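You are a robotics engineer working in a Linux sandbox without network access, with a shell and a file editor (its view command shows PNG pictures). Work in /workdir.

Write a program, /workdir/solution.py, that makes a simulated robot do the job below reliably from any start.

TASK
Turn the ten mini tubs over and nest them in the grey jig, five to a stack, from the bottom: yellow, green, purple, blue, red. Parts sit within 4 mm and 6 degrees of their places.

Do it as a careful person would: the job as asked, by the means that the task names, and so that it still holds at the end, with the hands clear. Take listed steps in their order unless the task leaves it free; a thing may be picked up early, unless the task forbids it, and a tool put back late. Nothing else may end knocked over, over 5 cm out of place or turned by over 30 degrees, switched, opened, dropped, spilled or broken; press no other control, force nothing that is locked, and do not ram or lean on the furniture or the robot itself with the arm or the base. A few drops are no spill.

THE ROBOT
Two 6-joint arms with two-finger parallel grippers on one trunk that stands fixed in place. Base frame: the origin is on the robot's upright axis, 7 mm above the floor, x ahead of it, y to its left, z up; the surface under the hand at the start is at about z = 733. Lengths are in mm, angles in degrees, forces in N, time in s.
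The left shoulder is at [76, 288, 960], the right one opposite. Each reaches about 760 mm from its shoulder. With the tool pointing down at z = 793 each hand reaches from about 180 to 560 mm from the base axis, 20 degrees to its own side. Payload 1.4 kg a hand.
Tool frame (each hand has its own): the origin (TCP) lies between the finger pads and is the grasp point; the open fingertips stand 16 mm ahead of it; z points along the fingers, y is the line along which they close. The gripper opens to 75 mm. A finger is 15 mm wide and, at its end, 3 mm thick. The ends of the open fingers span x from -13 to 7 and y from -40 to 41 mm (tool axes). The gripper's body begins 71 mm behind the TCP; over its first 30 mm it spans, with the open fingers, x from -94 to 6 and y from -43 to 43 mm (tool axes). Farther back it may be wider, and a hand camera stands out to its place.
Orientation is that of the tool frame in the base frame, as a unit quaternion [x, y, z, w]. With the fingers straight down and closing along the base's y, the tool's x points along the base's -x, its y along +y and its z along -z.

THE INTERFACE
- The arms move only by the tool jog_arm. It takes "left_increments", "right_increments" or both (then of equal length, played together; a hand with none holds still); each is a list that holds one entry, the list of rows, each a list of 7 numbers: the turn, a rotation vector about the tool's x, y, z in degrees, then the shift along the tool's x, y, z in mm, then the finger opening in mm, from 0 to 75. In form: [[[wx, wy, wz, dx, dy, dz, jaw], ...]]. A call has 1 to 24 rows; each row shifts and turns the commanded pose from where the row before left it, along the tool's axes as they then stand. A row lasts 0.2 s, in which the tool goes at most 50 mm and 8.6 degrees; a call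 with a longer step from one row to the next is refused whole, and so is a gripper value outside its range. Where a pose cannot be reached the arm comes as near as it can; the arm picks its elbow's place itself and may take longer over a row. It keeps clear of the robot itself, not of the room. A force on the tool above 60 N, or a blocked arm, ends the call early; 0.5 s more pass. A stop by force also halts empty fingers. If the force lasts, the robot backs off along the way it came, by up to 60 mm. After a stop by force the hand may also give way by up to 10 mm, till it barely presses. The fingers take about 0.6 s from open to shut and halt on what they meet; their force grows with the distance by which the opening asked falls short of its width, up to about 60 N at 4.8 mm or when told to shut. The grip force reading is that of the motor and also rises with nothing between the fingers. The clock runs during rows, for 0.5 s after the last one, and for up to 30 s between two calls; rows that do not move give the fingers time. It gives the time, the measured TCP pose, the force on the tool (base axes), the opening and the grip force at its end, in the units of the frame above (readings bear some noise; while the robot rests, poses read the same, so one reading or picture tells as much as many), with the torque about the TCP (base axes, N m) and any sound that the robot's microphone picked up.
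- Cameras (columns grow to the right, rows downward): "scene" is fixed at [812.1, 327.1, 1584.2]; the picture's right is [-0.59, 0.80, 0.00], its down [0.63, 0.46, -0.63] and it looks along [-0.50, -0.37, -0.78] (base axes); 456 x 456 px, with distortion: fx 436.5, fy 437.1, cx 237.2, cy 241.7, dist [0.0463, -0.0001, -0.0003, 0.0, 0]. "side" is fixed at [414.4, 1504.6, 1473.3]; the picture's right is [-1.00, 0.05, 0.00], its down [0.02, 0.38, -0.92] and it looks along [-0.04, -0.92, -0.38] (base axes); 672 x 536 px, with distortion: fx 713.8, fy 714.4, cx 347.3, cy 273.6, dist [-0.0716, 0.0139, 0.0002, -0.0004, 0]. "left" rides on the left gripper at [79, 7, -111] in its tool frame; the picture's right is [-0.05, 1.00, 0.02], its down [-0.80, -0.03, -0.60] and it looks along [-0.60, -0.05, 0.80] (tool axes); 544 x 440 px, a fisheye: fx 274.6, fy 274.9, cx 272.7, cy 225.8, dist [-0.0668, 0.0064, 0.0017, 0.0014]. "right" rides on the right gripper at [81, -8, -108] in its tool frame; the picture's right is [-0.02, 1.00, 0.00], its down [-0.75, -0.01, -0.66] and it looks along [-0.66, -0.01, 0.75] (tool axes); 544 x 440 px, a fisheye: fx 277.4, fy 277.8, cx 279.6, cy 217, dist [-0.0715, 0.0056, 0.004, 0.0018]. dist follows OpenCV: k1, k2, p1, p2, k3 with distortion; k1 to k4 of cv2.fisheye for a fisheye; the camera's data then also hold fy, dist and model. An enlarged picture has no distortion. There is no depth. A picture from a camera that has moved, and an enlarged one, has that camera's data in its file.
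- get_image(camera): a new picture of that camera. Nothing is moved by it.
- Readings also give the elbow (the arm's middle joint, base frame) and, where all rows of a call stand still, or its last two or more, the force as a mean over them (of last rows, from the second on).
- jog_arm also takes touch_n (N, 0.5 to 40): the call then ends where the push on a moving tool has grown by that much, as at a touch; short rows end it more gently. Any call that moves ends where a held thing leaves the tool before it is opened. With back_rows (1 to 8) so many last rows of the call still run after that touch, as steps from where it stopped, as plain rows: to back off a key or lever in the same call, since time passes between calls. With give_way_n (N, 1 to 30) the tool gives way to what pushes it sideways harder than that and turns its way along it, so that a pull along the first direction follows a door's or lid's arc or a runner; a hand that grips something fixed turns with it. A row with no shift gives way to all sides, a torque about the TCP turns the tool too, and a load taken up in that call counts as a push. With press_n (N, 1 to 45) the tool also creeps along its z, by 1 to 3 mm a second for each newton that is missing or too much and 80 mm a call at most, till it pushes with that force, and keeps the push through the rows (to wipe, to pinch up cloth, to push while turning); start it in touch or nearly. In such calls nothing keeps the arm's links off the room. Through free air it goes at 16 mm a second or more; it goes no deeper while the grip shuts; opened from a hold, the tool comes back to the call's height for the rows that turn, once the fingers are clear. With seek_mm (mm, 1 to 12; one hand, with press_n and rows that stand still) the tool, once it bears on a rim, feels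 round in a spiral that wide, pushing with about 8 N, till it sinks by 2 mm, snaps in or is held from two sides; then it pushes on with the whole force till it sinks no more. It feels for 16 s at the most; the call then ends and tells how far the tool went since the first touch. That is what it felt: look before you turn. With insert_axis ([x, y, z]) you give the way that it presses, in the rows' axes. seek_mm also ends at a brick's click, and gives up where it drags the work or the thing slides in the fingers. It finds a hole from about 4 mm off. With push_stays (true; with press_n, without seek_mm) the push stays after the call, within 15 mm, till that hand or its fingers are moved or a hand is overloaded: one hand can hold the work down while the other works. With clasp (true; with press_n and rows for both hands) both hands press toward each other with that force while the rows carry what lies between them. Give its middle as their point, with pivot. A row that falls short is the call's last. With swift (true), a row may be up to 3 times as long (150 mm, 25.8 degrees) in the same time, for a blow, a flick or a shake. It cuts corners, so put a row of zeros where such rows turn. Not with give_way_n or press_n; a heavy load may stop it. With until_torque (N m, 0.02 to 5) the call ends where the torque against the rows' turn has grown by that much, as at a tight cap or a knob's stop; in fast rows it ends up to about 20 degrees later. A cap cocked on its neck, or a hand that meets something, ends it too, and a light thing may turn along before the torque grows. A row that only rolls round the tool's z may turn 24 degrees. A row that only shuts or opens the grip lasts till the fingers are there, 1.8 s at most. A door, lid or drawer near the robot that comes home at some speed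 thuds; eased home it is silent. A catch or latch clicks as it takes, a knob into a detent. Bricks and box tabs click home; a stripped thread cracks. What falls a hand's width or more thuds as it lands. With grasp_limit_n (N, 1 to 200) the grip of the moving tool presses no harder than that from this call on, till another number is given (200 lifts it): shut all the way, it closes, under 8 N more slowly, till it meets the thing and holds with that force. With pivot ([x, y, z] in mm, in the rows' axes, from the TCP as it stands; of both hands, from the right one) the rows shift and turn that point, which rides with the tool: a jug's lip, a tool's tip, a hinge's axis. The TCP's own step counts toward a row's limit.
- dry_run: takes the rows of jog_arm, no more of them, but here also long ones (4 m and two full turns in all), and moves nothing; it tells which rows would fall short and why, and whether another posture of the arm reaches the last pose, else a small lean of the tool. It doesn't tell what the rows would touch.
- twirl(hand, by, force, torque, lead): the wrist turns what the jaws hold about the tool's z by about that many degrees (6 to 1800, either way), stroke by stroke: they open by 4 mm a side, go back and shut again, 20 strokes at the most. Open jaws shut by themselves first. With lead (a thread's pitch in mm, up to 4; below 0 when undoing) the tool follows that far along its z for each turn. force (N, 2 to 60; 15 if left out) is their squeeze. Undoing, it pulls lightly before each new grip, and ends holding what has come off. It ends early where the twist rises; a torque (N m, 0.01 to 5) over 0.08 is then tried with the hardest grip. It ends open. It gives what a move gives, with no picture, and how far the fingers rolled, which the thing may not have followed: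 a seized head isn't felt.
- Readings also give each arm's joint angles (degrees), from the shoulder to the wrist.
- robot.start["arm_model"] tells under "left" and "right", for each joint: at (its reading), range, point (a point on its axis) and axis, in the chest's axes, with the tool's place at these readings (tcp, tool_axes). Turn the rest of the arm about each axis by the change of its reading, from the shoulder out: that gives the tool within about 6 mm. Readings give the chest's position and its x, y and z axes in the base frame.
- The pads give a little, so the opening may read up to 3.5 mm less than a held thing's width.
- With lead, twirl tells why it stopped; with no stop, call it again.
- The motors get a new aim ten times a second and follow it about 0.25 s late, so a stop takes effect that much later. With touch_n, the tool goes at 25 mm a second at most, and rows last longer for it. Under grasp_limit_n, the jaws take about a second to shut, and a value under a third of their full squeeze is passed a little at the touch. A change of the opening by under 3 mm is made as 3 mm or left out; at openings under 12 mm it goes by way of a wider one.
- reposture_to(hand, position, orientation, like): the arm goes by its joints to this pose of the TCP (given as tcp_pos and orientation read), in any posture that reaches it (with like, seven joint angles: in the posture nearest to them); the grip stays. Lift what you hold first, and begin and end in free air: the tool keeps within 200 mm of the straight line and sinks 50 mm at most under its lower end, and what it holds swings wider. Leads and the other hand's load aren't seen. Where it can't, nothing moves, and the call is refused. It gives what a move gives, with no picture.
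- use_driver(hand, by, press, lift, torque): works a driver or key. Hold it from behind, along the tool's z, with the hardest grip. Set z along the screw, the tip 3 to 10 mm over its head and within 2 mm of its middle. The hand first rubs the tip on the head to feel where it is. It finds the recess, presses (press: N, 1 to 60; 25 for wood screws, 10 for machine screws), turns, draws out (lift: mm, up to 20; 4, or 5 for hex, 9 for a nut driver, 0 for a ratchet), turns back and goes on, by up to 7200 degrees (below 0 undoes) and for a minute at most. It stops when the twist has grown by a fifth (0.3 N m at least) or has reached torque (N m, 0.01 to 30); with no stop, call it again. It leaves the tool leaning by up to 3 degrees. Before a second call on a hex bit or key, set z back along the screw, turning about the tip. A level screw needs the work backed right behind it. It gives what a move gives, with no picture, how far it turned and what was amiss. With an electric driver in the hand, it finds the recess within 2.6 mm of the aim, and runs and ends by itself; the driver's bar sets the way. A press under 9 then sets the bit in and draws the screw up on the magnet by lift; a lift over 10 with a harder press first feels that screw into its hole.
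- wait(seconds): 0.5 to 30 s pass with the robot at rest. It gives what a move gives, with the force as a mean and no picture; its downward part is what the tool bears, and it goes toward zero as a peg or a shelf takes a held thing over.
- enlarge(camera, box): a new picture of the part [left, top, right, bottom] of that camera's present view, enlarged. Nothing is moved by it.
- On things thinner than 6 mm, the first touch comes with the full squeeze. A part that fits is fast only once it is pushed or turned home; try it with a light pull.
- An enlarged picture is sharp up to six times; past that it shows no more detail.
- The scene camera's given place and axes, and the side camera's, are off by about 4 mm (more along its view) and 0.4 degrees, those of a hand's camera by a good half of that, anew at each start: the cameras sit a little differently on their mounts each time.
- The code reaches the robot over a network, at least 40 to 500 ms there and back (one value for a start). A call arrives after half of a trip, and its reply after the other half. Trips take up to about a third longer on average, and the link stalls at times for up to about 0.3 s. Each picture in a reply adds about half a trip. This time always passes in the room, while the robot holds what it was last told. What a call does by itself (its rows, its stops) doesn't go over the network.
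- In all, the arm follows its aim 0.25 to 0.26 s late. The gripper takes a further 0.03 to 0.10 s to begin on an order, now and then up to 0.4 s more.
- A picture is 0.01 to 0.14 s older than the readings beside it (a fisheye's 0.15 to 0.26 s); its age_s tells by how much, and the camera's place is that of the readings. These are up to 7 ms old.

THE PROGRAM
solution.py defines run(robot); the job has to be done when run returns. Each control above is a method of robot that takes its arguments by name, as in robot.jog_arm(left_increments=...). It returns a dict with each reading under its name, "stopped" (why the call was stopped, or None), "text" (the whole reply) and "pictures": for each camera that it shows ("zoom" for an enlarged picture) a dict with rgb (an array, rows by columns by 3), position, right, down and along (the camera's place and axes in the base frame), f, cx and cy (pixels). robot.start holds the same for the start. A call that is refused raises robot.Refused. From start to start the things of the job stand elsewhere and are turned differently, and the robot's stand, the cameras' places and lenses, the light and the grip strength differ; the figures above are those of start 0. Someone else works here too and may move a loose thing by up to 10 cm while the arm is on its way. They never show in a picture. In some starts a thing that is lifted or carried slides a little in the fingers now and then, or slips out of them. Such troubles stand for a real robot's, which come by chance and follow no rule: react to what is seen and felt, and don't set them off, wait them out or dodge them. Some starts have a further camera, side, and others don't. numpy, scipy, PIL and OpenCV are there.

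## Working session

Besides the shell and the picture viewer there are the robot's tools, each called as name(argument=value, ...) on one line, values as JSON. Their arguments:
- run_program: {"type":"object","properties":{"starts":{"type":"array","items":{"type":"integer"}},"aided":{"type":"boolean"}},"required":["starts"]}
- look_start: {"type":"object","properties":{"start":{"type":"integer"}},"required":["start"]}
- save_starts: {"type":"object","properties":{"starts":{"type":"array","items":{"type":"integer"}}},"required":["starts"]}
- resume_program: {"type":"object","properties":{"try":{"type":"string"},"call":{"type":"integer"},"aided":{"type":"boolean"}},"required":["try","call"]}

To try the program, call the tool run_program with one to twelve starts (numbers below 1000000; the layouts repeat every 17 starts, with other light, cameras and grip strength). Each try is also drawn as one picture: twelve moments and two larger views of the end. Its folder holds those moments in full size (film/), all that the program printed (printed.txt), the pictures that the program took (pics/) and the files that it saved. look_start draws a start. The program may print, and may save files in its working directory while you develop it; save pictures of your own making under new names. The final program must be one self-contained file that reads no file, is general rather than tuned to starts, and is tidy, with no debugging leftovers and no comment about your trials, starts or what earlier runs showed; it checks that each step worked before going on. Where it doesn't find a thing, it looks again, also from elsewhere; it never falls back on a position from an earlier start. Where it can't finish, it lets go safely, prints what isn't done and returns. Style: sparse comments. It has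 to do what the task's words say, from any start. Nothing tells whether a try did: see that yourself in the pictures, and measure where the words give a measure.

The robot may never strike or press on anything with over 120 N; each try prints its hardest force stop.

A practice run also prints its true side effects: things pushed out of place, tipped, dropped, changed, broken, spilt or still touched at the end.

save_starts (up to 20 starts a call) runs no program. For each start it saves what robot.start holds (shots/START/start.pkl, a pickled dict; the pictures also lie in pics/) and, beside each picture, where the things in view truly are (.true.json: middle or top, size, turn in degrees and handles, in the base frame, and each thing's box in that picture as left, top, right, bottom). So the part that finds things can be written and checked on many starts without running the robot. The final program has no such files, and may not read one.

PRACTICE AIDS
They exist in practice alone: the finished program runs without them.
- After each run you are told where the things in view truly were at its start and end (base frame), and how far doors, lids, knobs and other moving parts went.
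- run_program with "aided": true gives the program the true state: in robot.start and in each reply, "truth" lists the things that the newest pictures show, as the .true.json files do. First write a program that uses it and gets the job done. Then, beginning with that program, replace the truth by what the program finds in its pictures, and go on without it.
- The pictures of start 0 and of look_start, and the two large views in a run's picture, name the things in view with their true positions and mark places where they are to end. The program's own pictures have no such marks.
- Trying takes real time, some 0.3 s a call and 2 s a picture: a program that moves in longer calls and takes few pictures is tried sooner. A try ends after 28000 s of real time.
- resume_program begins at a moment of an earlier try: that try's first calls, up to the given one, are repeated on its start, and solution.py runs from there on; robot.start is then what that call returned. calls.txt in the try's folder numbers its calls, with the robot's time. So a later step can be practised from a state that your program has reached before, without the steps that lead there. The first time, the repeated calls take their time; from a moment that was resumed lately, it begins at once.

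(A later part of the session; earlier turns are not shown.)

```bash
cd /workdir/dev && wc -l src/* && cat src/00_head* src/10_geom* src/40_arm*
```

```text
   41 src/00_head.py
   51 src/10_geom.py
   99 src/20_shape.py
  188 src/30_view.py
   50 src/35_find.py
  197 src/40_arm.py
  287 src/45_bench.py
  368 src/50_job.py
 1281 total
"""Turn ten mini tubs over and nest them in the jig.

One hand takes a tub by its base and holds it out; the other takes it by the rim and sets it in the
jig. Each step is guided and checked by fitting models of the tubs and the jig to the pictures.
"""

from collections import namedtuple
from contextlib import suppress
from copy import copy
from functools import cache, cached_property, reduce
from itertools import cycle, product

import cv2
import numpy as np
from scipy.ndimage import gaussian_filter, gaussian_filter1d, maximum_filter1d
from scipy.optimize import minimize
from scipy.spatial import ConvexHull
from scipy.spatial.transform import Rotation

ORDER = ("yellow", "green", "purple", "blue", "red")
HUES = {"yellow": 128, "green": 208, "purple": -32, "blue": -96, "red": 28}
GREY = None

# Half sizes in mm at scale 1. A tub's frame is at its middle, x along it, z toward its opening.
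TUB = np.array([65.0, 43.0, 28.0])
BASE = np.array([50.0, 28.7])
DRAFT = 13.0
PLATE = np.array([75.4, 114.8, 5.5])
POCKET_Y = 63.7
NEST_STEP = 12.0

TIP = 16.0
OPEN = 75.0
BASE_FORCE, RIM_FORCE = 14, 22
JOINTS = [0, 1, 3, 4, 5, 6]
SQUARE = np.array([0.0, 0, 90, 90, 90, 0])  # the posture in which all joint axes lie along the base's
TRAIL = np.array([0.36, 1.35, 1.1, 1.15, 0.95, 0.8])  # degrees by which friction keeps each joint behind its aim
TABLE_Z = 735.0
PIXEL_OFFSET = 0.5
TRIALS = np.random.default_rng(0).normal(size=(1500, 6))

inv, norm = np.linalg.inv, np.linalg.norm
UP = np.array([0.0, 0.0, 1.0])


def rot(degrees):
    return cv2.Rodrigues(np.radians(np.asarray(degrees, float)))[0]


def rotvec(R):
    return np.degrees(Rotation.from_matrix(R).as_rotvec())


def pose(R=np.eye(3), p=(0, 0, 0)):
    T = np.eye(4)
    T[:3, :3], T[:3, 3] = R, p
    return T


def shift(x=0.0, y=0.0, z=0.0):
    return pose(p=(x, y, z))


def turn(x=0.0, y=0.0, z=0.0):
    return pose(rot([x, y, z]))


def hinge(point, degrees):
    R = rot(degrees)
    return pose(R, point - R @ point)


def apply(T, points):
    return np.asarray(points, float) @ T[:3, :3].T + T[:3, 3]


def unit(v):
    return v / (norm(v, axis=-1, keepdims=True) + 1e-12)


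def gap(A, B):
    """Distance in mm and angle in degrees between two poses."""
    return norm(A[:3, 3] - B[:3, 3]), norm(rotvec(A[:3, :3].T @ B[:3, :3]))


def blend(A, B, share):
    return pose(A[:3, :3] @ rot(share * rotvec(A[:3, :3].T @ B[:3, :3])), A[:3, 3] + share * (B[:3, 3] - A[:3, 3]))


def alike(T, other):
    """A tub looks the same after a half turn; of its two poses, the one nearer to the other."""
    return T if T[:3, 0] @ other[:3, 0] > 0 else T @ turn(z=180)


class Trouble(Exception):
    """A step did not work."""


class Arm:
    """One arm: a turning base, three parallel hinges and a wrist whose last two axes meet."""

    def __init__(self, name, start):
        self.name, self.side = name, 1 if name == "left" else -1
        model = start["arm_model"][name]
        at, self.limits, points, axes = (np.array(model[key])[JOINTS] for key in ("at", "range", "point", "axis"))
        T = pose(np.array(start["chest axes"]).T, start["chest position"])
        self.points, self.axes = np.zeros((6, 3)), np.zeros((6, 3))
        for k, axis in enumerate(unit(axes)):
            self.points[k], self.axes[k] = apply(T, points[k]), (T[:3, :3] @ axis).round()
            T = T @ hinge(points[k], axis * (SQUARE[k] - at[k]))
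        self.points[:, 1] = self.points[0, 1]
        self.end = pose((T[:3, :3] @ np.array(model["tool_axes"]).T).round(), apply(T, model["tcp"]))
        self.wrist = np.r_[self.points[5, :2], self.points[4, 2]]
        self.read(start)
        self.mount = inv(self.tool) @ View(name, start).T
        self.aim, self.heading, self.jaw = self.q, np.zeros(6), OPEN
        self.friction = np.ones((2, 6))  # as a share of the usual, for either way of turning
        self.load = None
        self.jig = None  # where the jig lies by this arm's readings
        self.skew = None  # from the camera's pose as read to its true one, at a lookout

    def read(self, reply):
        turned = Rotation.from_quat(reply[self.name + "_orientation"]).as_matrix()
        self.locate(pose(turned, reply[self.name + "_tcp_pos"]))
        self.opening = reply[self.name + "_opening"]

    def locate(self, tool):
        self.tool, self.q = tool, self.solve(tool)

    def forward(self, q):
        T = np.eye(4)
        for angle, point, axis in zip(q - SQUARE, self.points, self.axes):
            T = T @ hinge(point, axis * angle)
        return T @ self.end

    def solve(self, tool):
        """Joint angles for a tool pose, whatever the joints' ranges; the arm is straight if it is too far."""
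        foot, shoulder, elbow, forearm_end = self.points[:4]
        wrist = apply(tool @ inv(self.end), self.wrist) - foot
        swivel = np.degrees(np.arctan2(wrist[1], wrist[0]))
        back = rot([0, 0, -swivel])
        R = back @ tool[:3, :3] @ self.end[:3, :3].T
        pitch, lean, roll = np.degrees(np.arctan2([R[0, 2], -R[1, 2], R[1, 0]], [R[2, 2], norm(R[1, :2]), R[1, 1]]))
        target = back @ wrist + foot - shoulder - rot([0, pitch, 0]) @ (self.wrist - forearm_end)
        target, upper, fore = (complex(v[2], v[0]) for v in (target, elbow - shoulder, forearm_end - elbow))
        bend = np.arccos(np.clip((abs(target) ** 2 - abs(upper) ** 2 - abs(fore) ** 2) / abs(2 * upper * fore), -1, 1))
        second = bend - np.angle(fore / upper)
        first, second = np.degrees([np.angle(target / (upper + fore * np.exp(1j * second))), second])
        third = (pitch - first - second + 270) % 360 - 270
        return SQUARE + self.axes.sum(1) * [swivel, first, second, third, lean, roll]

    def inverse(self, tool):
        q = self.solve(tool)
        if self.slack(q) < -4:
            raise Trouble(f"a pose is out of the {self.name} hand's reach")
        return q

    def slack(self, q):
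        return min(np.min(q - self.limits[:, 0]), np.min(self.limits[:, 1] - q), (q[2] - 18) / 2) - 2.5

    def ease(self, *poses):
        """Degrees left to the nearest joint end at these poses; negative if one is out of reach."""
        return min(self.slack(self.solve(T)) for T in poses)

    def line(self, goal, start=None):
        """Joint path along a straight line of the tool."""
        start = self.tool if start is None else start
        distance, angle = gap(start, goal)
        shares = np.linspace(0, 1, int(max(distance / 10, angle / 3)) + 2)
        return [self.solve(start)] + [self.inverse(blend(start, goal, share)) for share in shares[1:]]

    def swing(self, goal, start=None):
        """Joint path on which all joints turn evenly."""
        return list(np.linspace(self.q if start is None else self.solve(start), self.inverse(goal), 16))

    def raised(self, T):
        """A pose over T that clears everything on the table, drawn in and tilted outward as far as need be."""
        out = unit((T[:3, 3] - self.points[0]) * [1, 1, 0])
        over = np.r_[T[:2, 3], max(T[2, 3], TABLE_Z + 230)]
        poses = (pose(rot(2 * k * np.cross(out, UP)) @ T[:3, :3], over - 10 * k * out) for k in range(16))
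        return next((raised for raised in poses if self.ease(raised) > 3), T)

    def travel(self, goal):
        first, last = self.raised(self.tool), self.raised(goal)
        return self.swing(first) + self.swing(last, first) + self.swing(goal, last)

    def trail(self, q):
        """The joints' usual friction in this posture; the shoulder's grows with its load."""
        reach = norm((apply(self.forward(q) @ inv(self.end), self.wrist) - self.points[0])[:2])
        return TRAIL * [1, max(reach / 350, 0.7), 1, 1, 1, 1]

    def rows(self, path, speed):
        """Rows for a joint path; each joint is aimed ahead of it by as much as it has lately trailed."""
        path = np.array(path)
        poses = [self.forward(q) for q in path]
        costs = [max(d / speed, a / 7, 1e-6) for d, a in map(gap, poses, poses[1:])]
        marks = np.r_[0, np.cumsum(costs)]
        count = int(marks[-1]) + (3 if marks[-1] > 1 else 1)
        pace = np.minimum(np.minimum(np.arange(1, count + 1), np.arange(count, 0, -1)), 3)
        lead, last, rows = self.aim - self.q, self.q, []
        ways = np.array([[1], [-1]])
        felt = np.where(self.heading == ways, np.clip(ways * lead / self.trail(last), 0.4, 1.9), self.friction)
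        self.friction += 0.3 * (felt - self.friction)
        for mark in np.cumsum(pace) / pace.sum() * marks[-1]:
            q = np.array([np.interp(mark, marks, angles) for angles in path.T])
            wanted = np.where(q > last, felt[0], -felt[1]) * self.trail(q)
            lead = lead + (wanted - lead) * np.minimum(np.abs(q - last) / 0.12, 1)
            aim = np.clip(q + lead, self.limits[:, 0] + 0.5, self.limits[:, 1] - 0.5)
            rows += steps(self.forward(self.aim), self.forward(aim), self.jaw)
            self.aim, self.heading, last = aim, np.clip(self.heading + (q - last) / 0.06, -1, 1), q
        return rows


def steps(A, B, jaw):
    distance, angle = gap(A, B)
    count = int(max(distance / 49, angle / 8.4)) + 1
    moves = [inv(blend(A, B, k / count)) @ blend(A, B, (k + 1) / count) for k in range(count)]
    return [np.r_[rotvec(T[:3, :3]), T[:3, 3], jaw].tolist() for T in moves]


class Rig:
    """Both arms and the cameras."""

    def __init__(self, robot):
        self.robot = robot
        self.arms = [Arm(name, robot.start) for name in ("left", "right")]

    def other(self, arm):
        return self.arms[arm is self.arms[0]]

    def jog(self, rows, **options):
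        try:
            reply = self.robot.jog_arm(**{arm.name + "_increments": [part] for arm, part in rows.items()}, **options)
        except self.robot.Refused as refusal:
            self.anchor()
            raise Trouble(f"a move was refused: {refusal}") from None
        for arm in self.arms:
            arm.read(reply)
        if reply["stopped"] or "out of reach" in reply["text"]:
            short = max(np.abs(arm.aim - arm.q).max() for arm in rows)
            self.anchor()
            if reply["stopped"] or short > 5:
                raise Trouble(reply["stopped"] or "a move fell short")

    def anchor(self):
        """Make the commanded poses the measured ones, as rows count from the commanded pose."""
        for arm in self.arms:
            arm.aim, arm.heading = arm.q, np.zeros(6)
            with suppress(self.robot.Refused):
                self.robot.reposture_to(
                    hand=arm.name,
                    position=arm.tool[:3, 3].tolist(),
                    orientation=Rotation.from_matrix(arm.tool[:3, :3]).as_quat().tolist(),
                    like=np.insert(arm.q, 2, 0).tolist(),
                )

    def follow(self, paths, speed=36.0, rest=3):
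        rows = {arm: arm.rows(path, speed) for arm, path in paths.items()}
        count = max(map(len, rows.values())) + rest
        for arm, part in rows.items():
            part += [[0.0] * 6 + [arm.jaw]] * (count - len(part))
        for first in range(0, count, 24):
            self.jog({arm: part[first : first + 24] for arm, part in rows.items()})

    def go(self, arm, goal, speed=14.0, within=np.inf):
        """Go straight to a pose, and make up for what is left beyond `within` mm along its axes."""
        for _ in range(3):
            self.follow({arm: arm.line(goal)}, speed)
            left = np.abs(inv(goal) @ arm.tool)[:3, 3]
            if (left < within).all():
                return
            if left.max() > 18:
                raise Trouble(f"something holds the {arm.name} hand back")

    def lower(self, arm, goal, doubt):
        """Go down in steps, from `doubt` mm over a pose to as far under it, till something holds the hand up."""
        for height in range(doubt, -doubt - 1, -8):
            self.go(arm, shift(z=height) @ goal, 10, within=4 if height == doubt else np.inf)
            if height < doubt and arm.tool[2, 3] > goal[2, 3] + height + 5:
                break
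        note("landed", height, arm.tool[2, 3] - goal[2, 3])
        return shift(z=height) @ goal

    def grip(self, arm, opening, **options):
        arm.jaw = float(opening)
        self.jog({arm: [[0.0] * 6 + [arm.jaw]] * 3}, **options)

    def look(self, camera):
        return View(camera, self.robot.get_image(camera=camera))
```

```bash
cd /workdir/dev && cat src/45_bench*
```

```text
DOWN = turn(y=180)
SHELF = Shape([box((-80, 165), (-428, 428), (800, 862))], spacing=500)  # the slab that carries the arms
AREA = (150, 870, -720, 720)  # what either hand may reach
MIDDLE = (250, 700, -290, 290)  # what both may reach
LOOKOUTS = ((280, 240, 1035, 10), (400, 200, 985, 5), (330, 430, 1020, 10), (260, 170, 965, -10))  # x, y, z, pitch
RESTING = (DOWN, turn(), turn(x=74), turn(y=73))
TUMBLED = [turn(x=a) @ turn(z=b) for a in range(0, 181, 15) for b in np.arange(0, 179, 15 / (np.sin(np.radians(a)) + 1e-6))]
FINE, LOOSE, ROUGH = (3, 3, 3, 2, 2, 2), (8, 8, 8, 7, 7, 7), (12, 12, 12, 4, 4, 5)  # spreads of a fit
SEEN, SURE, AGREED, CERTAIN = 0.36, 0.45, 0.52, 0.6  # scores of a fit


class Tub:
    def __init__(self, colour, T):
        self.colour, self.T, self.in_hand = colour, T, None
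        self.squeeze = 0.0  # share of its width by which it gives in a grip
        self.edges = 0.0  # share of its edges that showed at the last look


def best(fits):
    return max(fits, key=lambda found: found.score, default=Fit(np.eye(4), 0.0, 0.0, 0.0))


def merit(found):
    """A fit's score, lessened where much of the thing is hidden."""
    return found.score * min(1, 1.3 * found.cover)


def seated(T, seat, slack):
    x, y, z = apply(inv(seat), T[:3, 3]) / slack
    return np.hypot(x, y) < 4.5 and -7 < z < 5 and gap(alike(T, seat), seat)[1] < 3.5 * slack


def around(T, reach):
    return T[0, 3] - reach, T[0, 3] + reach, T[1, 3] - reach, T[1, 3] + reach


class Bench(Rig):
    """What lies where, as far as the cameras have shown it."""

    def __init__(self, robot):
        super().__init__(robot)
        self.jig, self.loose, self.stacks = None, [], {1: 0, -1: 0}
        self.hues = {camera: dict(HUES) for camera in robot.start["pictures"]}
        self.lookouts = cycle(LOOKOUTS)
        self.set_scale(1.0)

    def set_scale(self, scale):
        self.scale, self.half = scale, TUB * scale
        self.tub_shape, self.jig_shape = tub_shape(scale), jig_shape(scale)

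    def seat(self, pocket, level=None):
        """A nested tub's pose in the jig's frame; without a level, that of the next one."""
        level = self.stacks[pocket] if level is None else level
        return shift(0, pocket * POCKET_Y * self.scale, self.half[2] + level * NEST_STEP * self.scale) @ turn(z=180)

    def open_pockets(self):
        return [pocket for pocket, count in self.stacks.items() if count == min(self.stacks.values())]

    def nested(self, jig, but=0):
        """Poses of the nested tubs, but for so many from the top of each stack."""
        return [jig @ self.seat(pocket, level) for pocket, count in self.stacks.items() for level in range(count - but)]

    def room(self, points, tub):
        """How far these points keep from the jig and from all tubs but this one."""
        tubs = self.nested(self.jig) + [other.T for other in self.loose if other is not tub]
        things = [(self.jig_shape, self.jig)] + [(self.tub_shape, T) for T in tubs]
        near = [(shape, T) for shape, T in things if norm(points - T[:3, 3], axis=1).min() < 170]
        return min((shape.distance(apply(inv(T), points)).min() for shape, T in near), default=50)

    def known(self, colour):
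        """Poses of the tubs of a colour, each with the distance within which a sighting is that same tub."""
        level = ORDER.index(colour)
        seats = [self.jig @ self.seat(pocket, level) for pocket, count in self.stacks.items() if count > level]
        return [(T, 25) for T in seats] + [(tub.T, 70) for tub in self.loose if tub.colour == colour]

    def missing(self, colour):
        return len(self.known(colour)) < len(self.stacks)

    def behind(self, view, poses):
        """The same view, with what tubs at these poses hide left out."""
        view = copy(view)
        view.blockers = view.blockers + [(self.tub_shape, T, 2.0) for T in poses]
        return view

    def stances(self, tilts, height=None):
        """Poses of a tub on the table or with its middle at some height, turned all ways round."""
        poses = []
        for tilt in tilts:
            z = height or TABLE_Z - apply(tilt, np.vstack(self.tub_shape.solids))[:, 2].min()
            angles = range(0, 180 if abs(tilt[2, 2]) > 0.99 else 360, 10)
            poses += [shift(z=z) @ turn(z=angle) @ tilt for angle in angles]
        return poses

    def hand_view(self, arm):
        view = self.look(arm.name)
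        arm.locate(view.T @ inv(arm.mount))
        view.blockers = [(finger_shape(arm.opening), arm.tool, 2.0), (SHELF, np.eye(4), 0.0)]
        return view

    def match(self, view, colour, near, spread, guesses=4, squeeze=0.0):
        """Fit a tub near a pose, and keep up with how this camera renders its colour."""
        known, shape = self.hues[view.camera], tub_shape(self.scale, squeeze)
        found = fit(view, shape, near, spread, [known[colour]], guesses)
        hue = inner_hue(view, shape, found.T)
        if hue is None or colour_of(hue) != colour:
            return found._replace(score=0.0)
        if hue_gap(hue, known[colour]) > 5:
            found = best([found, fit(view, shape, found.T, np.multiply(spread, 0.5), [hue], 1)])
        if found.score > SURE:
            known[colour] = hue
        return found

    def see(self, view, tub, spread, edges=0.0):
        """Bring a tub's pose up to date."""
        found = self.match(view, tub.colour, tub.T, spread, 6, tub.squeeze)
        if found.score < SURE:
            wide = self.match(view, tub.colour, tub.T, np.multiply(spread, 2), 16, tub.squeeze)
            found = wide if 0.9 * wide.score > found.score else found
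        if found.score < 0.22 or found.edges < max(edges, 0.45):
            raise Trouble(f"a {tub.colour} tub is not where it was expected")
        tub.T = found.T

    def see_jig(self, view, near, spread):
        """Fit the jig together with the tubs that are nested in it."""
        shape = reduce(lambda whole, T: whole.joined(self.tub_shape, T), self.nested(np.eye(4)), self.jig_shape)
        hues = [GREY] + [self.hues[view.camera][colour] for colour in ORDER[: max(self.stacks.values())]]
        found = Fit(near, 0.0, 0.0, 0.0)
        for wide, guesses, trust in ((spread, 8, 1.0), (np.multiply(spread, 2), 24, 0.95)):
            fine = fit(view, shape, fit(view, shape, near, wide, hues, guesses).T, FINE, hues)
            found = fine if trust * fine.score > found.score else found
            if found.score > SURE:
                break
        if found.score < 0.27:
            raise Trouble("the jig is not where it was expected")
        return found.T

    def check_stack(self, view, jig, pocket, slack):
        """Make sure that the top tub sits in its seat; if it doesn't, it counts as loose again."""
        level = self.stacks[pocket] - 1
        if level < 0:
            return
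        seat = jig @ self.seat(pocket, level)
        found = self.match(self.behind(view, self.nested(jig, 1)), ORDER[level], seat, (4, 4, 4, 4, 3, 2), 6)
        note("RESULT" if slack == 1 else "top", level, inv(seat) @ found.T)
        if found.score < 0.3 or not seated(found.T, seat, slack):
            self.stacks[pocket] = level
            self.loose.append(Tub(ORDER[level], self.jig @ inv(jig) @ found.T))
            raise Trouble(f"a {ORDER[level]} tub does not sit in its seat")

    def sightings(self, view, colour, places, spread, likely=()):
        """Fits of a tub near some likely poses, and in places that are each given by stances and an area."""
        searched = [T for place in places for T in search(view, self.tub_shape, *place, view.paint(colour), 6)]
        fits = [self.match(view, colour, T, spread, 2) for T in searched]
        fits += [self.match(view, colour, T, spread, 10) for T in likely]
        return [found for found in fits if found.score > 0.25 and found.cover > 0.4]

    def plausible(self, T):
        """From 1 for a tub that rests on something to 0 for one that floats or is sunk in."""
        points = apply(T, self.tub_shape.points)
        room = self.room(points, None)
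        clear = min(points[:, 2].min() - TABLE_Z, max(room, 0) if T[2, 2] > 0.5 else room)
        return np.exp(-((max(abs(clear) - 8, 0) / 30) ** 2))

    def spot(self, view, tub):
        """Fit a tub in a view from above it, or search for it nearby."""
        found = self.match(view, tub.colour, tub.T, ROUGH, 10)
        if found.score > SURE:
            return found
        jig = self.jig
        with suppress(Trouble):
            jig = self.see_jig(view, jig, ROUGH)
        places, likely = [(self.stances(RESTING), around(tub.T, 140))], (tub.T, jig @ inv(self.jig) @ tub.T)
        others = self.sightings(self.behind(view, self.nested(jig)), tub.colour, places, LOOSE, likely)
        other = max(others, key=merit, default=found)
        note("searched", found.score, merit(other), other.T)
        return other if 0.9 * merit(other) > merit(found) else found

    def search_jig(self, view, area, spread):
        stances = [shift(z=TABLE_Z + PLATE[2]) @ turn(z=angle) for angle in range(-90, 90, 6)]
        likely = search(view, self.jig_shape, stances, area, view.likeness(GREY), 4)
        return best(fit(view, self.jig_shape, T, spread, [GREY]) for T in likely)

    def look_out(self):
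        """Views of the table from the scene camera and from both hands, each time from another place."""
        x, y, z, pitch = next(self.lookouts)
        for arm in sorted(self.arms, key=lambda arm: arm.side * arm.tool[1, 3]):
            arm.jaw = OPEN
            self.follow({arm: arm.travel(shift(x, y * arm.side, z) @ turn(y=-pitch) @ DOWN)})
        return [self.look("scene")] + [self.hand_view(arm) for arm in self.arms]

    def align(self, view, arm):
        """Correct a hand camera's pose by the jig that it shows."""
        with suppress(Trouble):
            if arm.skew is None:
                near = self.search_jig(view, around(self.jig, 140), ROUGH).T
            else:
                near = view.T @ inv(view.T @ arm.skew) @ self.jig
            seen = self.see_jig(view, near, (8, 8, 8, 2, 2, 2))
            arm.skew = inv(view.T) @ self.jig @ inv(seen) @ view.T
            if arm.jig is None:
                arm.jig = pose(seen[:3, :3], blend(seen, self.jig, 0.5)[:3, 3])
            note("skew", arm.name, arm.skew)
        if arm.skew is not None:
            view.T = view.T @ arm.skew
            view.blockers[0] = (finger_shape(arm.opening), view.T @ inv(arm.mount), 2.0)

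    def gauge(self, views):
        """The size of the things, from how large the tubs look in the fixed camera."""
        sizes = []
        for view, colour in product(views, ORDER):
            eye = view.T[:3, 3]
            for T in search(view, self.tub_shape, self.stances([DOWN]), AREA, view.paint(colour), 2):
                trials = (pose(T[:3, :3], eye + (T[:3, 3] - eye) * k) for k in (0.93, 0.965, 1, 1.035, 1.07))
                found = best(self.match(view, colour, near, (8, 8, 8, 0.5, 0.5, 4), 1) for near in trials)
                sizes.append((found.score * found.cover, (eye[2] - T[2, 3]) / (eye[2] - found.T[2, 3])))
        sizes = [size for score, size in sorted(sizes)[-7:] if score > 0.3]
        if sizes:
            self.set_scale(self.scale * np.median(sizes))

    def survey(self):
        scenes = [View("scene", self.robot.start)]
        for _ in LOOKOUTS:
            scene, *hands = self.look_out()
            scenes.append(scene)
            self.gauge(scenes)
            jig = best(self.search_jig(view, MIDDLE, (4, 4, 1, 0.1, 0.1, 3)) for view in scenes)
            if jig.score < 0.3:
                jig = best(self.search_jig(view, MIDDLE, ROUGH) for view in hands)
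            if jig.score > 0.3:
                break
        else:
            raise Trouble("the jig was not found")
        self.jig = jig.T
        note("scale", self.scale, "jig", jig.score, self.jig)
        for view, arm in zip(hands, self.arms):
            self.align(view, arm)
        for colour in ORDER:
            places = [(self.stances([DOWN]), AREA)]
            self.adopt(colour, self.candidates(scenes + hands, colour, places, (5, 5, 4, 1.5, 1.5, 4)), AGREED)

    def candidates(self, views, colour, places, spread, likely=()):
        """Poses of tubs of a colour, each with a rating of how well the views agree on it."""
        for view in views:
            for found in self.sightings(view, colour, places, spread, likely):
                others = [self.match(v, colour, found.T, (6, 6, 6, 2, 2, 2), 1) for v in views if v is not view]
                yield norm([merit(one) for one in (found, *others)], 3) * self.plausible(found.T), found.T

    def adopt(self, colour, candidates, least):
        for rating, T in sorted(candidates, key=lambda item: -item[0]):
            apart = all(gap(T, other)[0] > reach for other, reach in self.known(colour))
            if apart and rating > 0.42: note("   ", colour, rating, T, "TAKEN" if rating > least and self.missing(colour) else "rejected")
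            if apart and rating > least and self.missing(colour):
                self.loose.append(Tub(colour, T))

    def perches(self, views, colour):
        """Places for a tub that lies on other things: where all views show its colour."""
        grid = np.mgrid[AREA[0] : AREA[1] : 18, AREA[2] : AREA[3] : 18, TABLE_Z + 10 : TABLE_Z + 180 : 18]
        points, filled = grid.reshape(3, -1).T, 1.0
        for view in views:
            like = sample(view.likeness(self.hues[view.camera][colour]), view.project(points))
            filled *= np.where(view.visible(points), like, 0.5)
        filled = gaussian_filter(filled.reshape(grid.shape[1:]), 1.2, mode="constant").ravel()
        for _ in range(3):
            middle = points[filled.argmax()]
            note("perch", middle, filled.max())
            filled[norm(points - middle, axis=1) < 80] = 0
            yield self.stances(TUMBLED, middle[2]), around(shift(*middle), 36)

    def find(self, colour):
        """Look for the missing tubs of a colour, however they may lie."""
        candidates = []
        for _ in LOOKOUTS:
            scene, *hands = self.look_out()
            for view, arm in zip(hands, self.arms):
                self.align(view, arm)
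            views = [self.behind(view, self.nested(self.jig)) for view in (scene, *hands)]
            places = [(self.stances(RESTING), AREA), *self.perches(views, colour)]
            seats = [self.jig @ self.seat(pocket) for pocket in self.open_pockets()]
            candidates += self.candidates(views, colour, places, LOOSE, seats)
            self.adopt(colour, candidates, CERTAIN)
            if not self.missing(colour):
                return
        self.adopt(colour, candidates, SEEN)
        if all(tub.colour != colour for tub in self.loose):
            raise Trouble(f"a {colour} tub was not found")
```

```bash
cd /workdir/dev && sed -n 1,420p src/50_job*
```

```text
Plan = namedtuple("Plan", "cost arm grasp way", defaults=[None])  # with a way, the tub is shoved along it
BASE_DEPTH, RIM_DEPTH, HOVER, RETREAT = 22.0, 20.0, 72.0, 45.0
PITCHES = (-20, -10, 0, 10, 20, 27, 34, 42)
PATIENCE = 9  # setbacks in a row
FLIPS = (turn(), turn(z=180))
OPEN_HAND, SHUT_HAND = finger_shape(OPEN).points, finger_shape(20).points


def cheapest(options):
    return min(options, key=lambda option: option[0])


class Job(Bench):
    def __init__(self, robot):
        super().__init__(robot)
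        self.spots, self.setbacks, self.chance = [], 0, np.random.default_rng(0)

    def park(self, arm):
        goal = shift(340, 400 * arm.side, 1000) @ turn(y=-25) @ DOWN
        if gap(arm.tool, goal)[0] > 30:
            self.follow({arm: arm.travel(goal)}, rest=0)

    def base_grasp(self, pitch, along):
        """Tool pose in a tub's frame for a grip across its base, so far from its middle."""
        return shift(along - 5 * np.sign(pitch), 0, BASE_DEPTH - self.half[2]) @ turn(y=-pitch) @ shift(z=-TIP)

    def rim_grasp(self, wall, pitch):
        """Tool pose in a tub's frame for a pinch of one long wall."""
        tips = shift(np.interp(pitch, (-20, 10, 42), (-15, 20, 35)), wall * (self.half[1] - 6.5), self.half[2] - RIM_DEPTH)
        return tips @ turn(x=180 - wall * DRAFT) @ turn(y=-pitch) @ shift(z=-TIP)

    def strain(self, arm, tool, tub, hand=SHUT_HAND):
        """Cost of working at a tool pose, for joints near their ends and for things in the hand's way."""
        if tool[2, 2] > -0.6 or (ease := arm.ease(tool, shift(z=90) @ tool)) < 1:
            return np.inf
        probes = apply(tool, np.r_[arm.mount[:3, 3] + box(*[(-16, 16)] * 3), hand])
        shelf = min(SHELF.distance(probes + height * UP).min() for height in (0, 45, 90))
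        if shelf < 6:
            return np.inf
        room = min(shelf - 6, probes[:, 2].min() - TABLE_Z + 10, self.room(probes[:8], tub), self.room(probes, tub) + 14)
        return max(0, 16 - ease) ** 2 / 8 + max(0, 18 - room) ** 2 / 10

    def crowding(self, T, tub):
        """Cost of a tub's standing at T."""
        return max(0, 20 - self.room(apply(T, self.tub_shape.points[::3]), tub)) ** 2 / 10

    def best_pocket(self, arm, grasp, tub):
        """Cost and pocket for setting down a tub that is held like this."""
        options = []
        for pocket in self.open_pockets():
            cost = self.strain(arm, self.jig @ self.seat(pocket) @ shift(z=NEST_STEP) @ grasp, tub)
            options.append((cost + 15 * (pocket != arm.side), pocket))
        return min(options)

    def plan_pinch(self, arm, tub, wanted):
        """How to take a tub over from the other hand; the wall that is then on top suits the wrists best."""
        plans = []
        for wall, pitch in product((1, -1), PITCHES[3:]):
            grasp = self.rim_grasp(wall, pitch)
            cost = self.best_pocket(arm, grasp, tub)[0] + 0.4 * abs(pitch - wanted) + 25 * (wall != arm.side)
            plans.append(Plan(cost, arm, grasp))
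        return cheapest(plans)

    def grasps(self, arm, tub):
        """The ways to grip a tub, each with the cost of getting it into the jig from there."""
        if tub.T[2, 2] < 0:
            onward = min(self.plan_pinch(self.other(arm), tub, 20).cost, 60)
            for pitch, along in product((*PITCHES, 48), (0, 15, -15, 36)):
                yield self.base_grasp(pitch, along), onward + 0.3 * abs(pitch - 15) + 0.6 * abs(along)
        else:
            for pitch, wall in product(PITCHES, (1, -1)):
                grasp = self.rim_grasp(wall, pitch)
                yield grasp, min(self.best_pocket(arm, grasp, tub)[0], 60) + 0.3 * abs(pitch - 15)

    def plan_pick(self, tub):
        plans = []
        for arm in self.arms:
            for (grasp, cost), flip in product(self.grasps(arm, tub), FLIPS):
                tool = tub.T @ flip @ grasp
                strain = self.strain(arm, tool, tub, OPEN_HAND if tub.T[2, 2] < 0 else SHUT_HAND)
                if strain < 50 and abs(tub.T[2, 2]) > 0.5:
                    cost += strain + 8 * tool[0, 0] - arm.side * (tool[1, 3] - self.jig[1, 3]) / 15
                    plans.append(Plan(cost + self.whim(), arm, flip @ grasp))
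        stubborn = self.setbacks % 4 == 3 and tub.T[2, 2] < -0.9 and gap(tub.T, self.jig)[0] > 130
        plan = cheapest(plans) if plans and not stubborn else self.plan_shove(tub)
        if plan.cost == np.inf:
            raise Trouble(f"a {tub.colour} tub is out of reach")
        note("plan", plan.arm.name, plan.cost, plan.grasp, plan.way, "tub", tub.T)
        return plan

    def whim(self):
        """A chance cost, so that a plan which has failed is not just repeated."""
        return 1.5 * min(self.setbacks, 4) * self.chance.normal()

    def plan_shove(self, tub):
        """Tip over a tub that lies on its side, or drag one by its base to where there is more room."""
        opening = tub.T[:3, 2]
        if abs(opening[2]) < 0.7:
            ahead = unit(opening * [1, 1, 0]) * (-1 if opening[2] > -0.2 else 1)
            points = apply(tub.T, self.tub_shape.points)
            top = points[points[:, 2] > points[:, 2].max() - 8].mean(0)
            way, touches = 80 * ahead + 28 * UP, [top - 28 * ahead - 28 * UP]
        else:
            ways = [length * rot([0, 0, angle])[:, 0] for length in (45, 80) for angle in range(0, 360, 20)]
            ends = [shift(*way) @ tub.T for way in ways]
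            costs = [self.crowding(T, tub) / 4 + norm((T[:2, 3] - (430, 0)) * (0.6, 0.2)) + self.whim() for T in ends]
            way = ways[np.argmin(costs)]
            touches = [apply(tub.T, (0, 0, -self.half[2])) + reach * unit(way) for reach in (5, 20)]
        plans = []
        for arm, touch, pitch, yaw in product(self.arms, touches, (-30, *PITCHES, 50), (0, -45, 45, -90, 90)):
            out = touch - arm.points[0]
            tool = shift(*touch) @ turn(z=np.degrees(np.arctan2(out[1], out[0]))) @ turn(y=-pitch)
            tool = tool @ DOWN @ turn(z=yaw) @ shift(z=-TIP)
            cost = self.strain(arm, tool, tub) + self.strain(arm, shift(*way) @ tool, tub)
            plans.append(Plan(cost + abs(pitch - 10) / 3 + abs(yaw) / 10 + self.whim(), arm, inv(tub.T) @ tool, way))
        return cheapest(plans)

    def approach(self, tub):
        """Bring a hand over a tub, following it if it has been moved; gives the plan and the pose seen."""
        for _ in range(4):
            plan = self.plan_pick(tub)
            arm = plan.arm
            self.park(self.other(arm))
            arm.jaw = OPEN
            self.follow({arm: arm.travel(shift(z=90) @ tub.T @ plan.grasp)})
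            view = self.hand_view(arm)
            found = self.spot(view, tub)
            if found.score < SEEN:
                break
            planned, tub.T, tub.edges = tub.T, alike(found.T, tub.T), found.edges * found.cover
            distance, angle = gap(tub.T, planned)
            hand = OPEN_HAND if plan.way is None and tub.T[2, 2] < 0 else SHUT_HAND
            if distance < 45 and angle < 15 and self.strain(arm, tub.T @ plan.grasp, tub, hand) < np.inf:
                return plan, view
        raise Trouble(f"a {tub.colour} tub is not where it was seen")

    def shove(self, arm, tub, grasp, way):
        tool, arm.jaw = tub.T @ grasp, 14.0
        if way[2] > 0:
            self.go(arm, shift(z=40) @ tool, within=4)
            self.go(arm, tool, 6)
        else:
            tool = self.lower(arm, tool, 24)
        self.go(arm, shift(*way) @ tool, 10)
        self.go(arm, shift(z=70) @ arm.tool)

    def take(self, arm, tub, grasp, edges=0.0):
        """Close in on a tub that this hand has just seen, grip it and check the grip."""
        by_rim = grasp[2, 2] < 0
        outside = shift(z=RIM_DEPTH + 12 if by_rim else -BASE_DEPTH - 12) @ grasp
        arm.jaw = 44.0 if by_rim else OPEN
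        for _ in range(3):
            self.go(arm, tub.T @ outside, within=(6, 3, 6))
            self.see(self.hand_view(arm), tub, (4, 4, 4, 2, 2, 2), edges)
            note("outside", inv(tub.T @ outside) @ arm.tool)
            if abs((inv(tub.T @ outside) @ arm.tool)[1, 3]) < (8 if by_rim else 3.5):
                break
        self.go(arm, tub.T @ grasp, 8, within=(5, 2, 3))
        self.grip(arm, 0, grasp_limit_n=RIM_FORCE if by_rim else BASE_FORCE)
        width = 2 * BASE[1] * self.scale + 9
        least, most = (3, 9.5) if by_rim else (width - 12, width + 4)
        note("gripped", arm.opening, width)
        if not least < arm.opening < most:
            raise Trouble(f"the fingers did not close properly on a {tub.colour} tub")
        if not by_rim:
            tub.squeeze = round(max(1 - arm.opening / width, 0.0), 2)
        self.see(self.hand_view(arm), tub, (4, 4, 4, 2, 2, 2))
        tub.T = alike(tub.T, arm.tool)
        tub.in_hand, arm.load = inv(arm.tool) @ tub.T, tub
        note("taken", grasp @ tub.in_hand)

    def see_load(self, arm):
        """Look where the held tub sits in the fingers now."""
        view, tub = self.hand_view(arm), arm.load
        tub.T = arm.tool @ tub.in_hand
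        self.see(view, tub, (4, 3, 4, 3, 4, 2))
        if max(gap(tub.in_hand, inv(arm.tool) @ tub.T)) > 3.5: note("slid", inv(tub.in_hand) @ inv(arm.tool) @ tub.T)
        tub.in_hand = inv(arm.tool) @ tub.T
        return view

    def meeting(self, giver, give, taker, take):
        """A tub's pose between the hands that leaves both wrists room to adjust."""

        def place(u):
            x, y, z, yaw, tilt, roll = np.array([420, 0, 1045, 0, -88, 0]) + u * [60, 50, 50, 15, 10, 20]
            side = giver.side
            return shift(x, y * side, z) @ turn(z=yaw * side) @ turn(y=roll) @ turn(x=tilt * side) @ DOWN

        def cost(u):
            T = place(u)
            giving = giver.ease(T @ give, T @ shift(z=-RETREAT) @ give)
            taking = taker.ease(T @ take, *(T @ shift(z=HOVER) @ turn(x=error) @ take for error in (-7, 7)))
            return u @ u - min(giving, taking, 20) + 5 * max(0, 4 - giving)

        u = np.zeros(6)
        for _ in range(2):
            u = minimize(cost, u, method="Nelder-Mead", options={"initial_simplex": u + np.eye(7, 6), "maxfev": 250}).x
        note("meeting", u, u @ u - cost(u))
        return place(u)

    def hand_over(self, giver):
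        taker, tub = self.other(giver), giver.load
        grasp = self.plan_pinch(taker, tub, max(20, 35 - rotvec(tub.in_hand[:3, :3])[1])).grasp
        narrowed = shift(y=-grasp[1, 3] * tub.squeeze)
        place = self.meeting(giver, inv(tub.in_hand), taker, grasp)
        self.follow({giver: giver.travel(place @ inv(tub.in_hand))})
        tub.T = giver.tool @ tub.in_hand
        away = tub.T @ shift(z=-RETREAT) @ inv(tub.in_hand)
        taker.jaw = 44.0
        self.follow({taker: taker.swing(place @ shift(z=HOVER) @ grasp)})
        self.see(self.hand_view(taker), tub, (15, 15, 15, 6, 6, 7))
        self.take(taker, tub, narrowed @ grasp)
        giver.load, tub.in_hand, tub.squeeze = None, tub.in_hand @ narrowed, 0.0
        self.grip(giver, OPEN)
        self.follow({giver: giver.line(away)}, 14, rest=0)
        self.park(giver)
        return taker

    def offset(self, arm, pocket, spread, check=False):
        """The held tub's pose relative to its seat, from one picture of both."""
        view = self.behind(self.see_load(arm), [arm.load.T])
        arm.jig = self.see_jig(view, arm.jig, spread)
        if check:
            self.check_stack(view, arm.jig, pocket, slack=2)
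        note("over seat", inv(arm.jig @ self.seat(pocket)) @ arm.load.T)
        return inv(arm.jig @ self.seat(pocket)) @ arm.load.T

    def place(self, arm):
        tub = arm.load
        cost, pocket = self.best_pocket(arm, inv(tub.in_hand), tub)
        note("pocket", arm.name, pocket, cost, inv(tub.in_hand))
        if cost > 100:
            raise Trouble(f"a {tub.colour} tub cannot be set in the jig as it is held")
        first = self.stacks[pocket] == 0
        entry = (12 if first else 2 * TUB[2] - NEST_STEP) * self.scale + 5
        if arm.jig is None:
            arm.jig = self.jig

        def over_seat(x, y, z):
            return arm.jig @ self.seat(pocket) @ shift(x, y, z) @ inv(tub.in_hand)

        self.follow({arm: arm.travel(over_seat(0, 0, entry + 40))})
        self.offset(arm, pocket, (12, 12, 10, 3, 3, 3), check=True)
        drift = np.zeros(2)
        for _ in range(3):
            for _ in range(4):
                self.go(arm, over_seat(*-drift, entry), 10, within=3)
                error = self.offset(arm, pocket, FINE)[:2, 3] + drift
                if np.abs(error).max() < (2.5 if first else 4):
                    break
            depth = self.half[2] - apply(inv(tub.in_hand), (7, 0, TIP))[2]
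            self.go(arm, over_seat(*-drift, -1 if first else max(3, depth + 2 - NEST_STEP)), 8)
            if not first:
                break
            *error, height = self.offset(arm, pocket, FINE)[:3, 3]
            if height < 5.5 or np.abs(error).max() < 1.8:
                break
            drift += 0.7 * np.array(error)
        self.release(arm)
        view = self.hand_view(arm)
        arm.jig = self.see_jig(self.behind(view, [arm.jig @ self.seat(pocket)]), arm.jig, FINE)
        self.stacks[pocket] += 1
        self.check_stack(view, arm.jig, pocket, slack=1)
        self.check_stack(view, arm.jig, -pocket, slack=2)

    def release(self, arm):
        """Open the fingers and draw them out of or off the tub."""
        arm.load = None
        self.grip(arm, min(arm.opening + 24, OPEN))
        up = unit(UP - arm.tool[2, 1] * arm.tool[:3, 1])
        self.go(arm, shift(*65 * up) @ arm.tool)

    def put_down(self, arm):
        """Set the held tub on a free spot where one stood before."""
        tub, options = arm.load, []
        stance = turn() if tub.in_hand[2, 2] > 0 else turn(x=180)
        for spot, yaw in product(self.spots, range(0, 360, 20)):
            T = spot @ turn(z=yaw) @ stance
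            crowding = self.crowding(T, tub)
            for pitch in (0, -7, 7, -15, 15) if crowding < 60 else ():
                tool = shift(z=TABLE_Z + self.half[2] + abs(pitch) - T[2, 3]) @ T @ turn(y=pitch) @ inv(tub.in_hand)
                cost = self.strain(arm, tool, tub, OPEN_HAND) + 2 * crowding + abs(pitch) + self.whim()
                options.append((cost + norm(T[:2, 3] - (420, 0)) / 10, tool))
        cost, tool = cheapest(options + [(np.inf, None)])
        if cost == np.inf:
            raise Trouble(f"there is no place to put a {tub.colour} tub down")
        note("put down", cost, tool @ tub.in_hand)
        self.park(self.other(arm))
        self.follow({arm: arm.travel(shift(z=70) @ tool)}, rest=0)
        self.lower(arm, tool, 40)
        self.anchor()
        self.loose.append(Tub(tub.colour, arm.tool @ tub.in_hand))
        self.release(arm)

    def let_go(self, arm):
        if arm.load:
            self.grip(arm, 0)
        if arm.load and arm.opening > 2:
            self.put_down(arm)
        else:
            arm.load = None
            self.grip(arm, min(arm.opening + 30, OPEN))
            if abs(arm.tool[1, 3]) < 150 or arm.tool[2, 3] < TABLE_Z + 150:
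                self.go(arm, arm.tool @ shift(z=-40))

    def free_hands(self):
        """Draw empty hands back and put down what the others hold."""
        for arm in sorted(self.arms, key=lambda arm: (arm.load is not None, arm.opening)):
            for _ in range(3):
                with suppress(Trouble):
                    self.let_go(arm)
                if not arm.load:
                    break

    def deliver(self, tub):
        try:
            (_, arm, grasp, way), view = self.approach(tub)
        finally:
            self.loose.remove(tub)
        if tub.T[2, 2] > 0.95 and gap(tub.T, self.jig)[0] < 150:
            jig = self.see_jig(self.behind(view, [tub.T]), self.jig, ROUGH)
            for pocket in self.open_pockets():
                if seated(tub.T, jig @ self.seat(pocket), slack=1.25):
                    note("RESULT", self.stacks[pocket], inv(jig @ self.seat(pocket)) @ alike(tub.T, jig @ self.seat(pocket)))
                    self.stacks[pocket] += 1
                    return
        if way is not None:
            self.shove(arm, tub, grasp, way)
            raise Trouble(f"a {tub.colour} tub could not be gripped where it lay")
        self.take(arm, tub, grasp, 0.8 * tub.edges)
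        self.follow({arm: arm.line(shift(z=60) @ arm.tool)}, 20, rest=0)
        if tub.T[2, 2] < 0:
            arm = self.hand_over(arm)
        self.place(arm)

    def work(self):
        self.survey()
        self.spots, most = [tub.T for tub in self.loose], 0
        while min(self.stacks.values()) < len(ORDER):
            colour = ORDER[min(self.stacks.values())]
            note("=====", colour)
            try:
                if self.missing(colour):
                    self.find(colour)
                tubs = [tub for tub in self.loose if tub.colour == colour]
                self.deliver(min(tubs, key=lambda tub: gap(tub.T, self.jig)[0]))
                if sum(self.stacks.values()) > most:
                    most, self.setbacks = sum(self.stacks.values()), 0
            except Trouble as trouble:
                note("TROUBLE", trouble)
                self.setbacks += 1
                if self.setbacks > PATIENCE:
                    raise
                self.free_hands()


def run(robot):
    job = Job(robot)
    try:
        job.work()
    except Trouble as trouble:
        print(f"Not done: {10 - sum(job.stacks.values())} of the ten tubs are not nested ({trouble}).")
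        job.free_hands()
    for arm in job.arms:
        with suppress(Trouble):
            job.park(arm)
```

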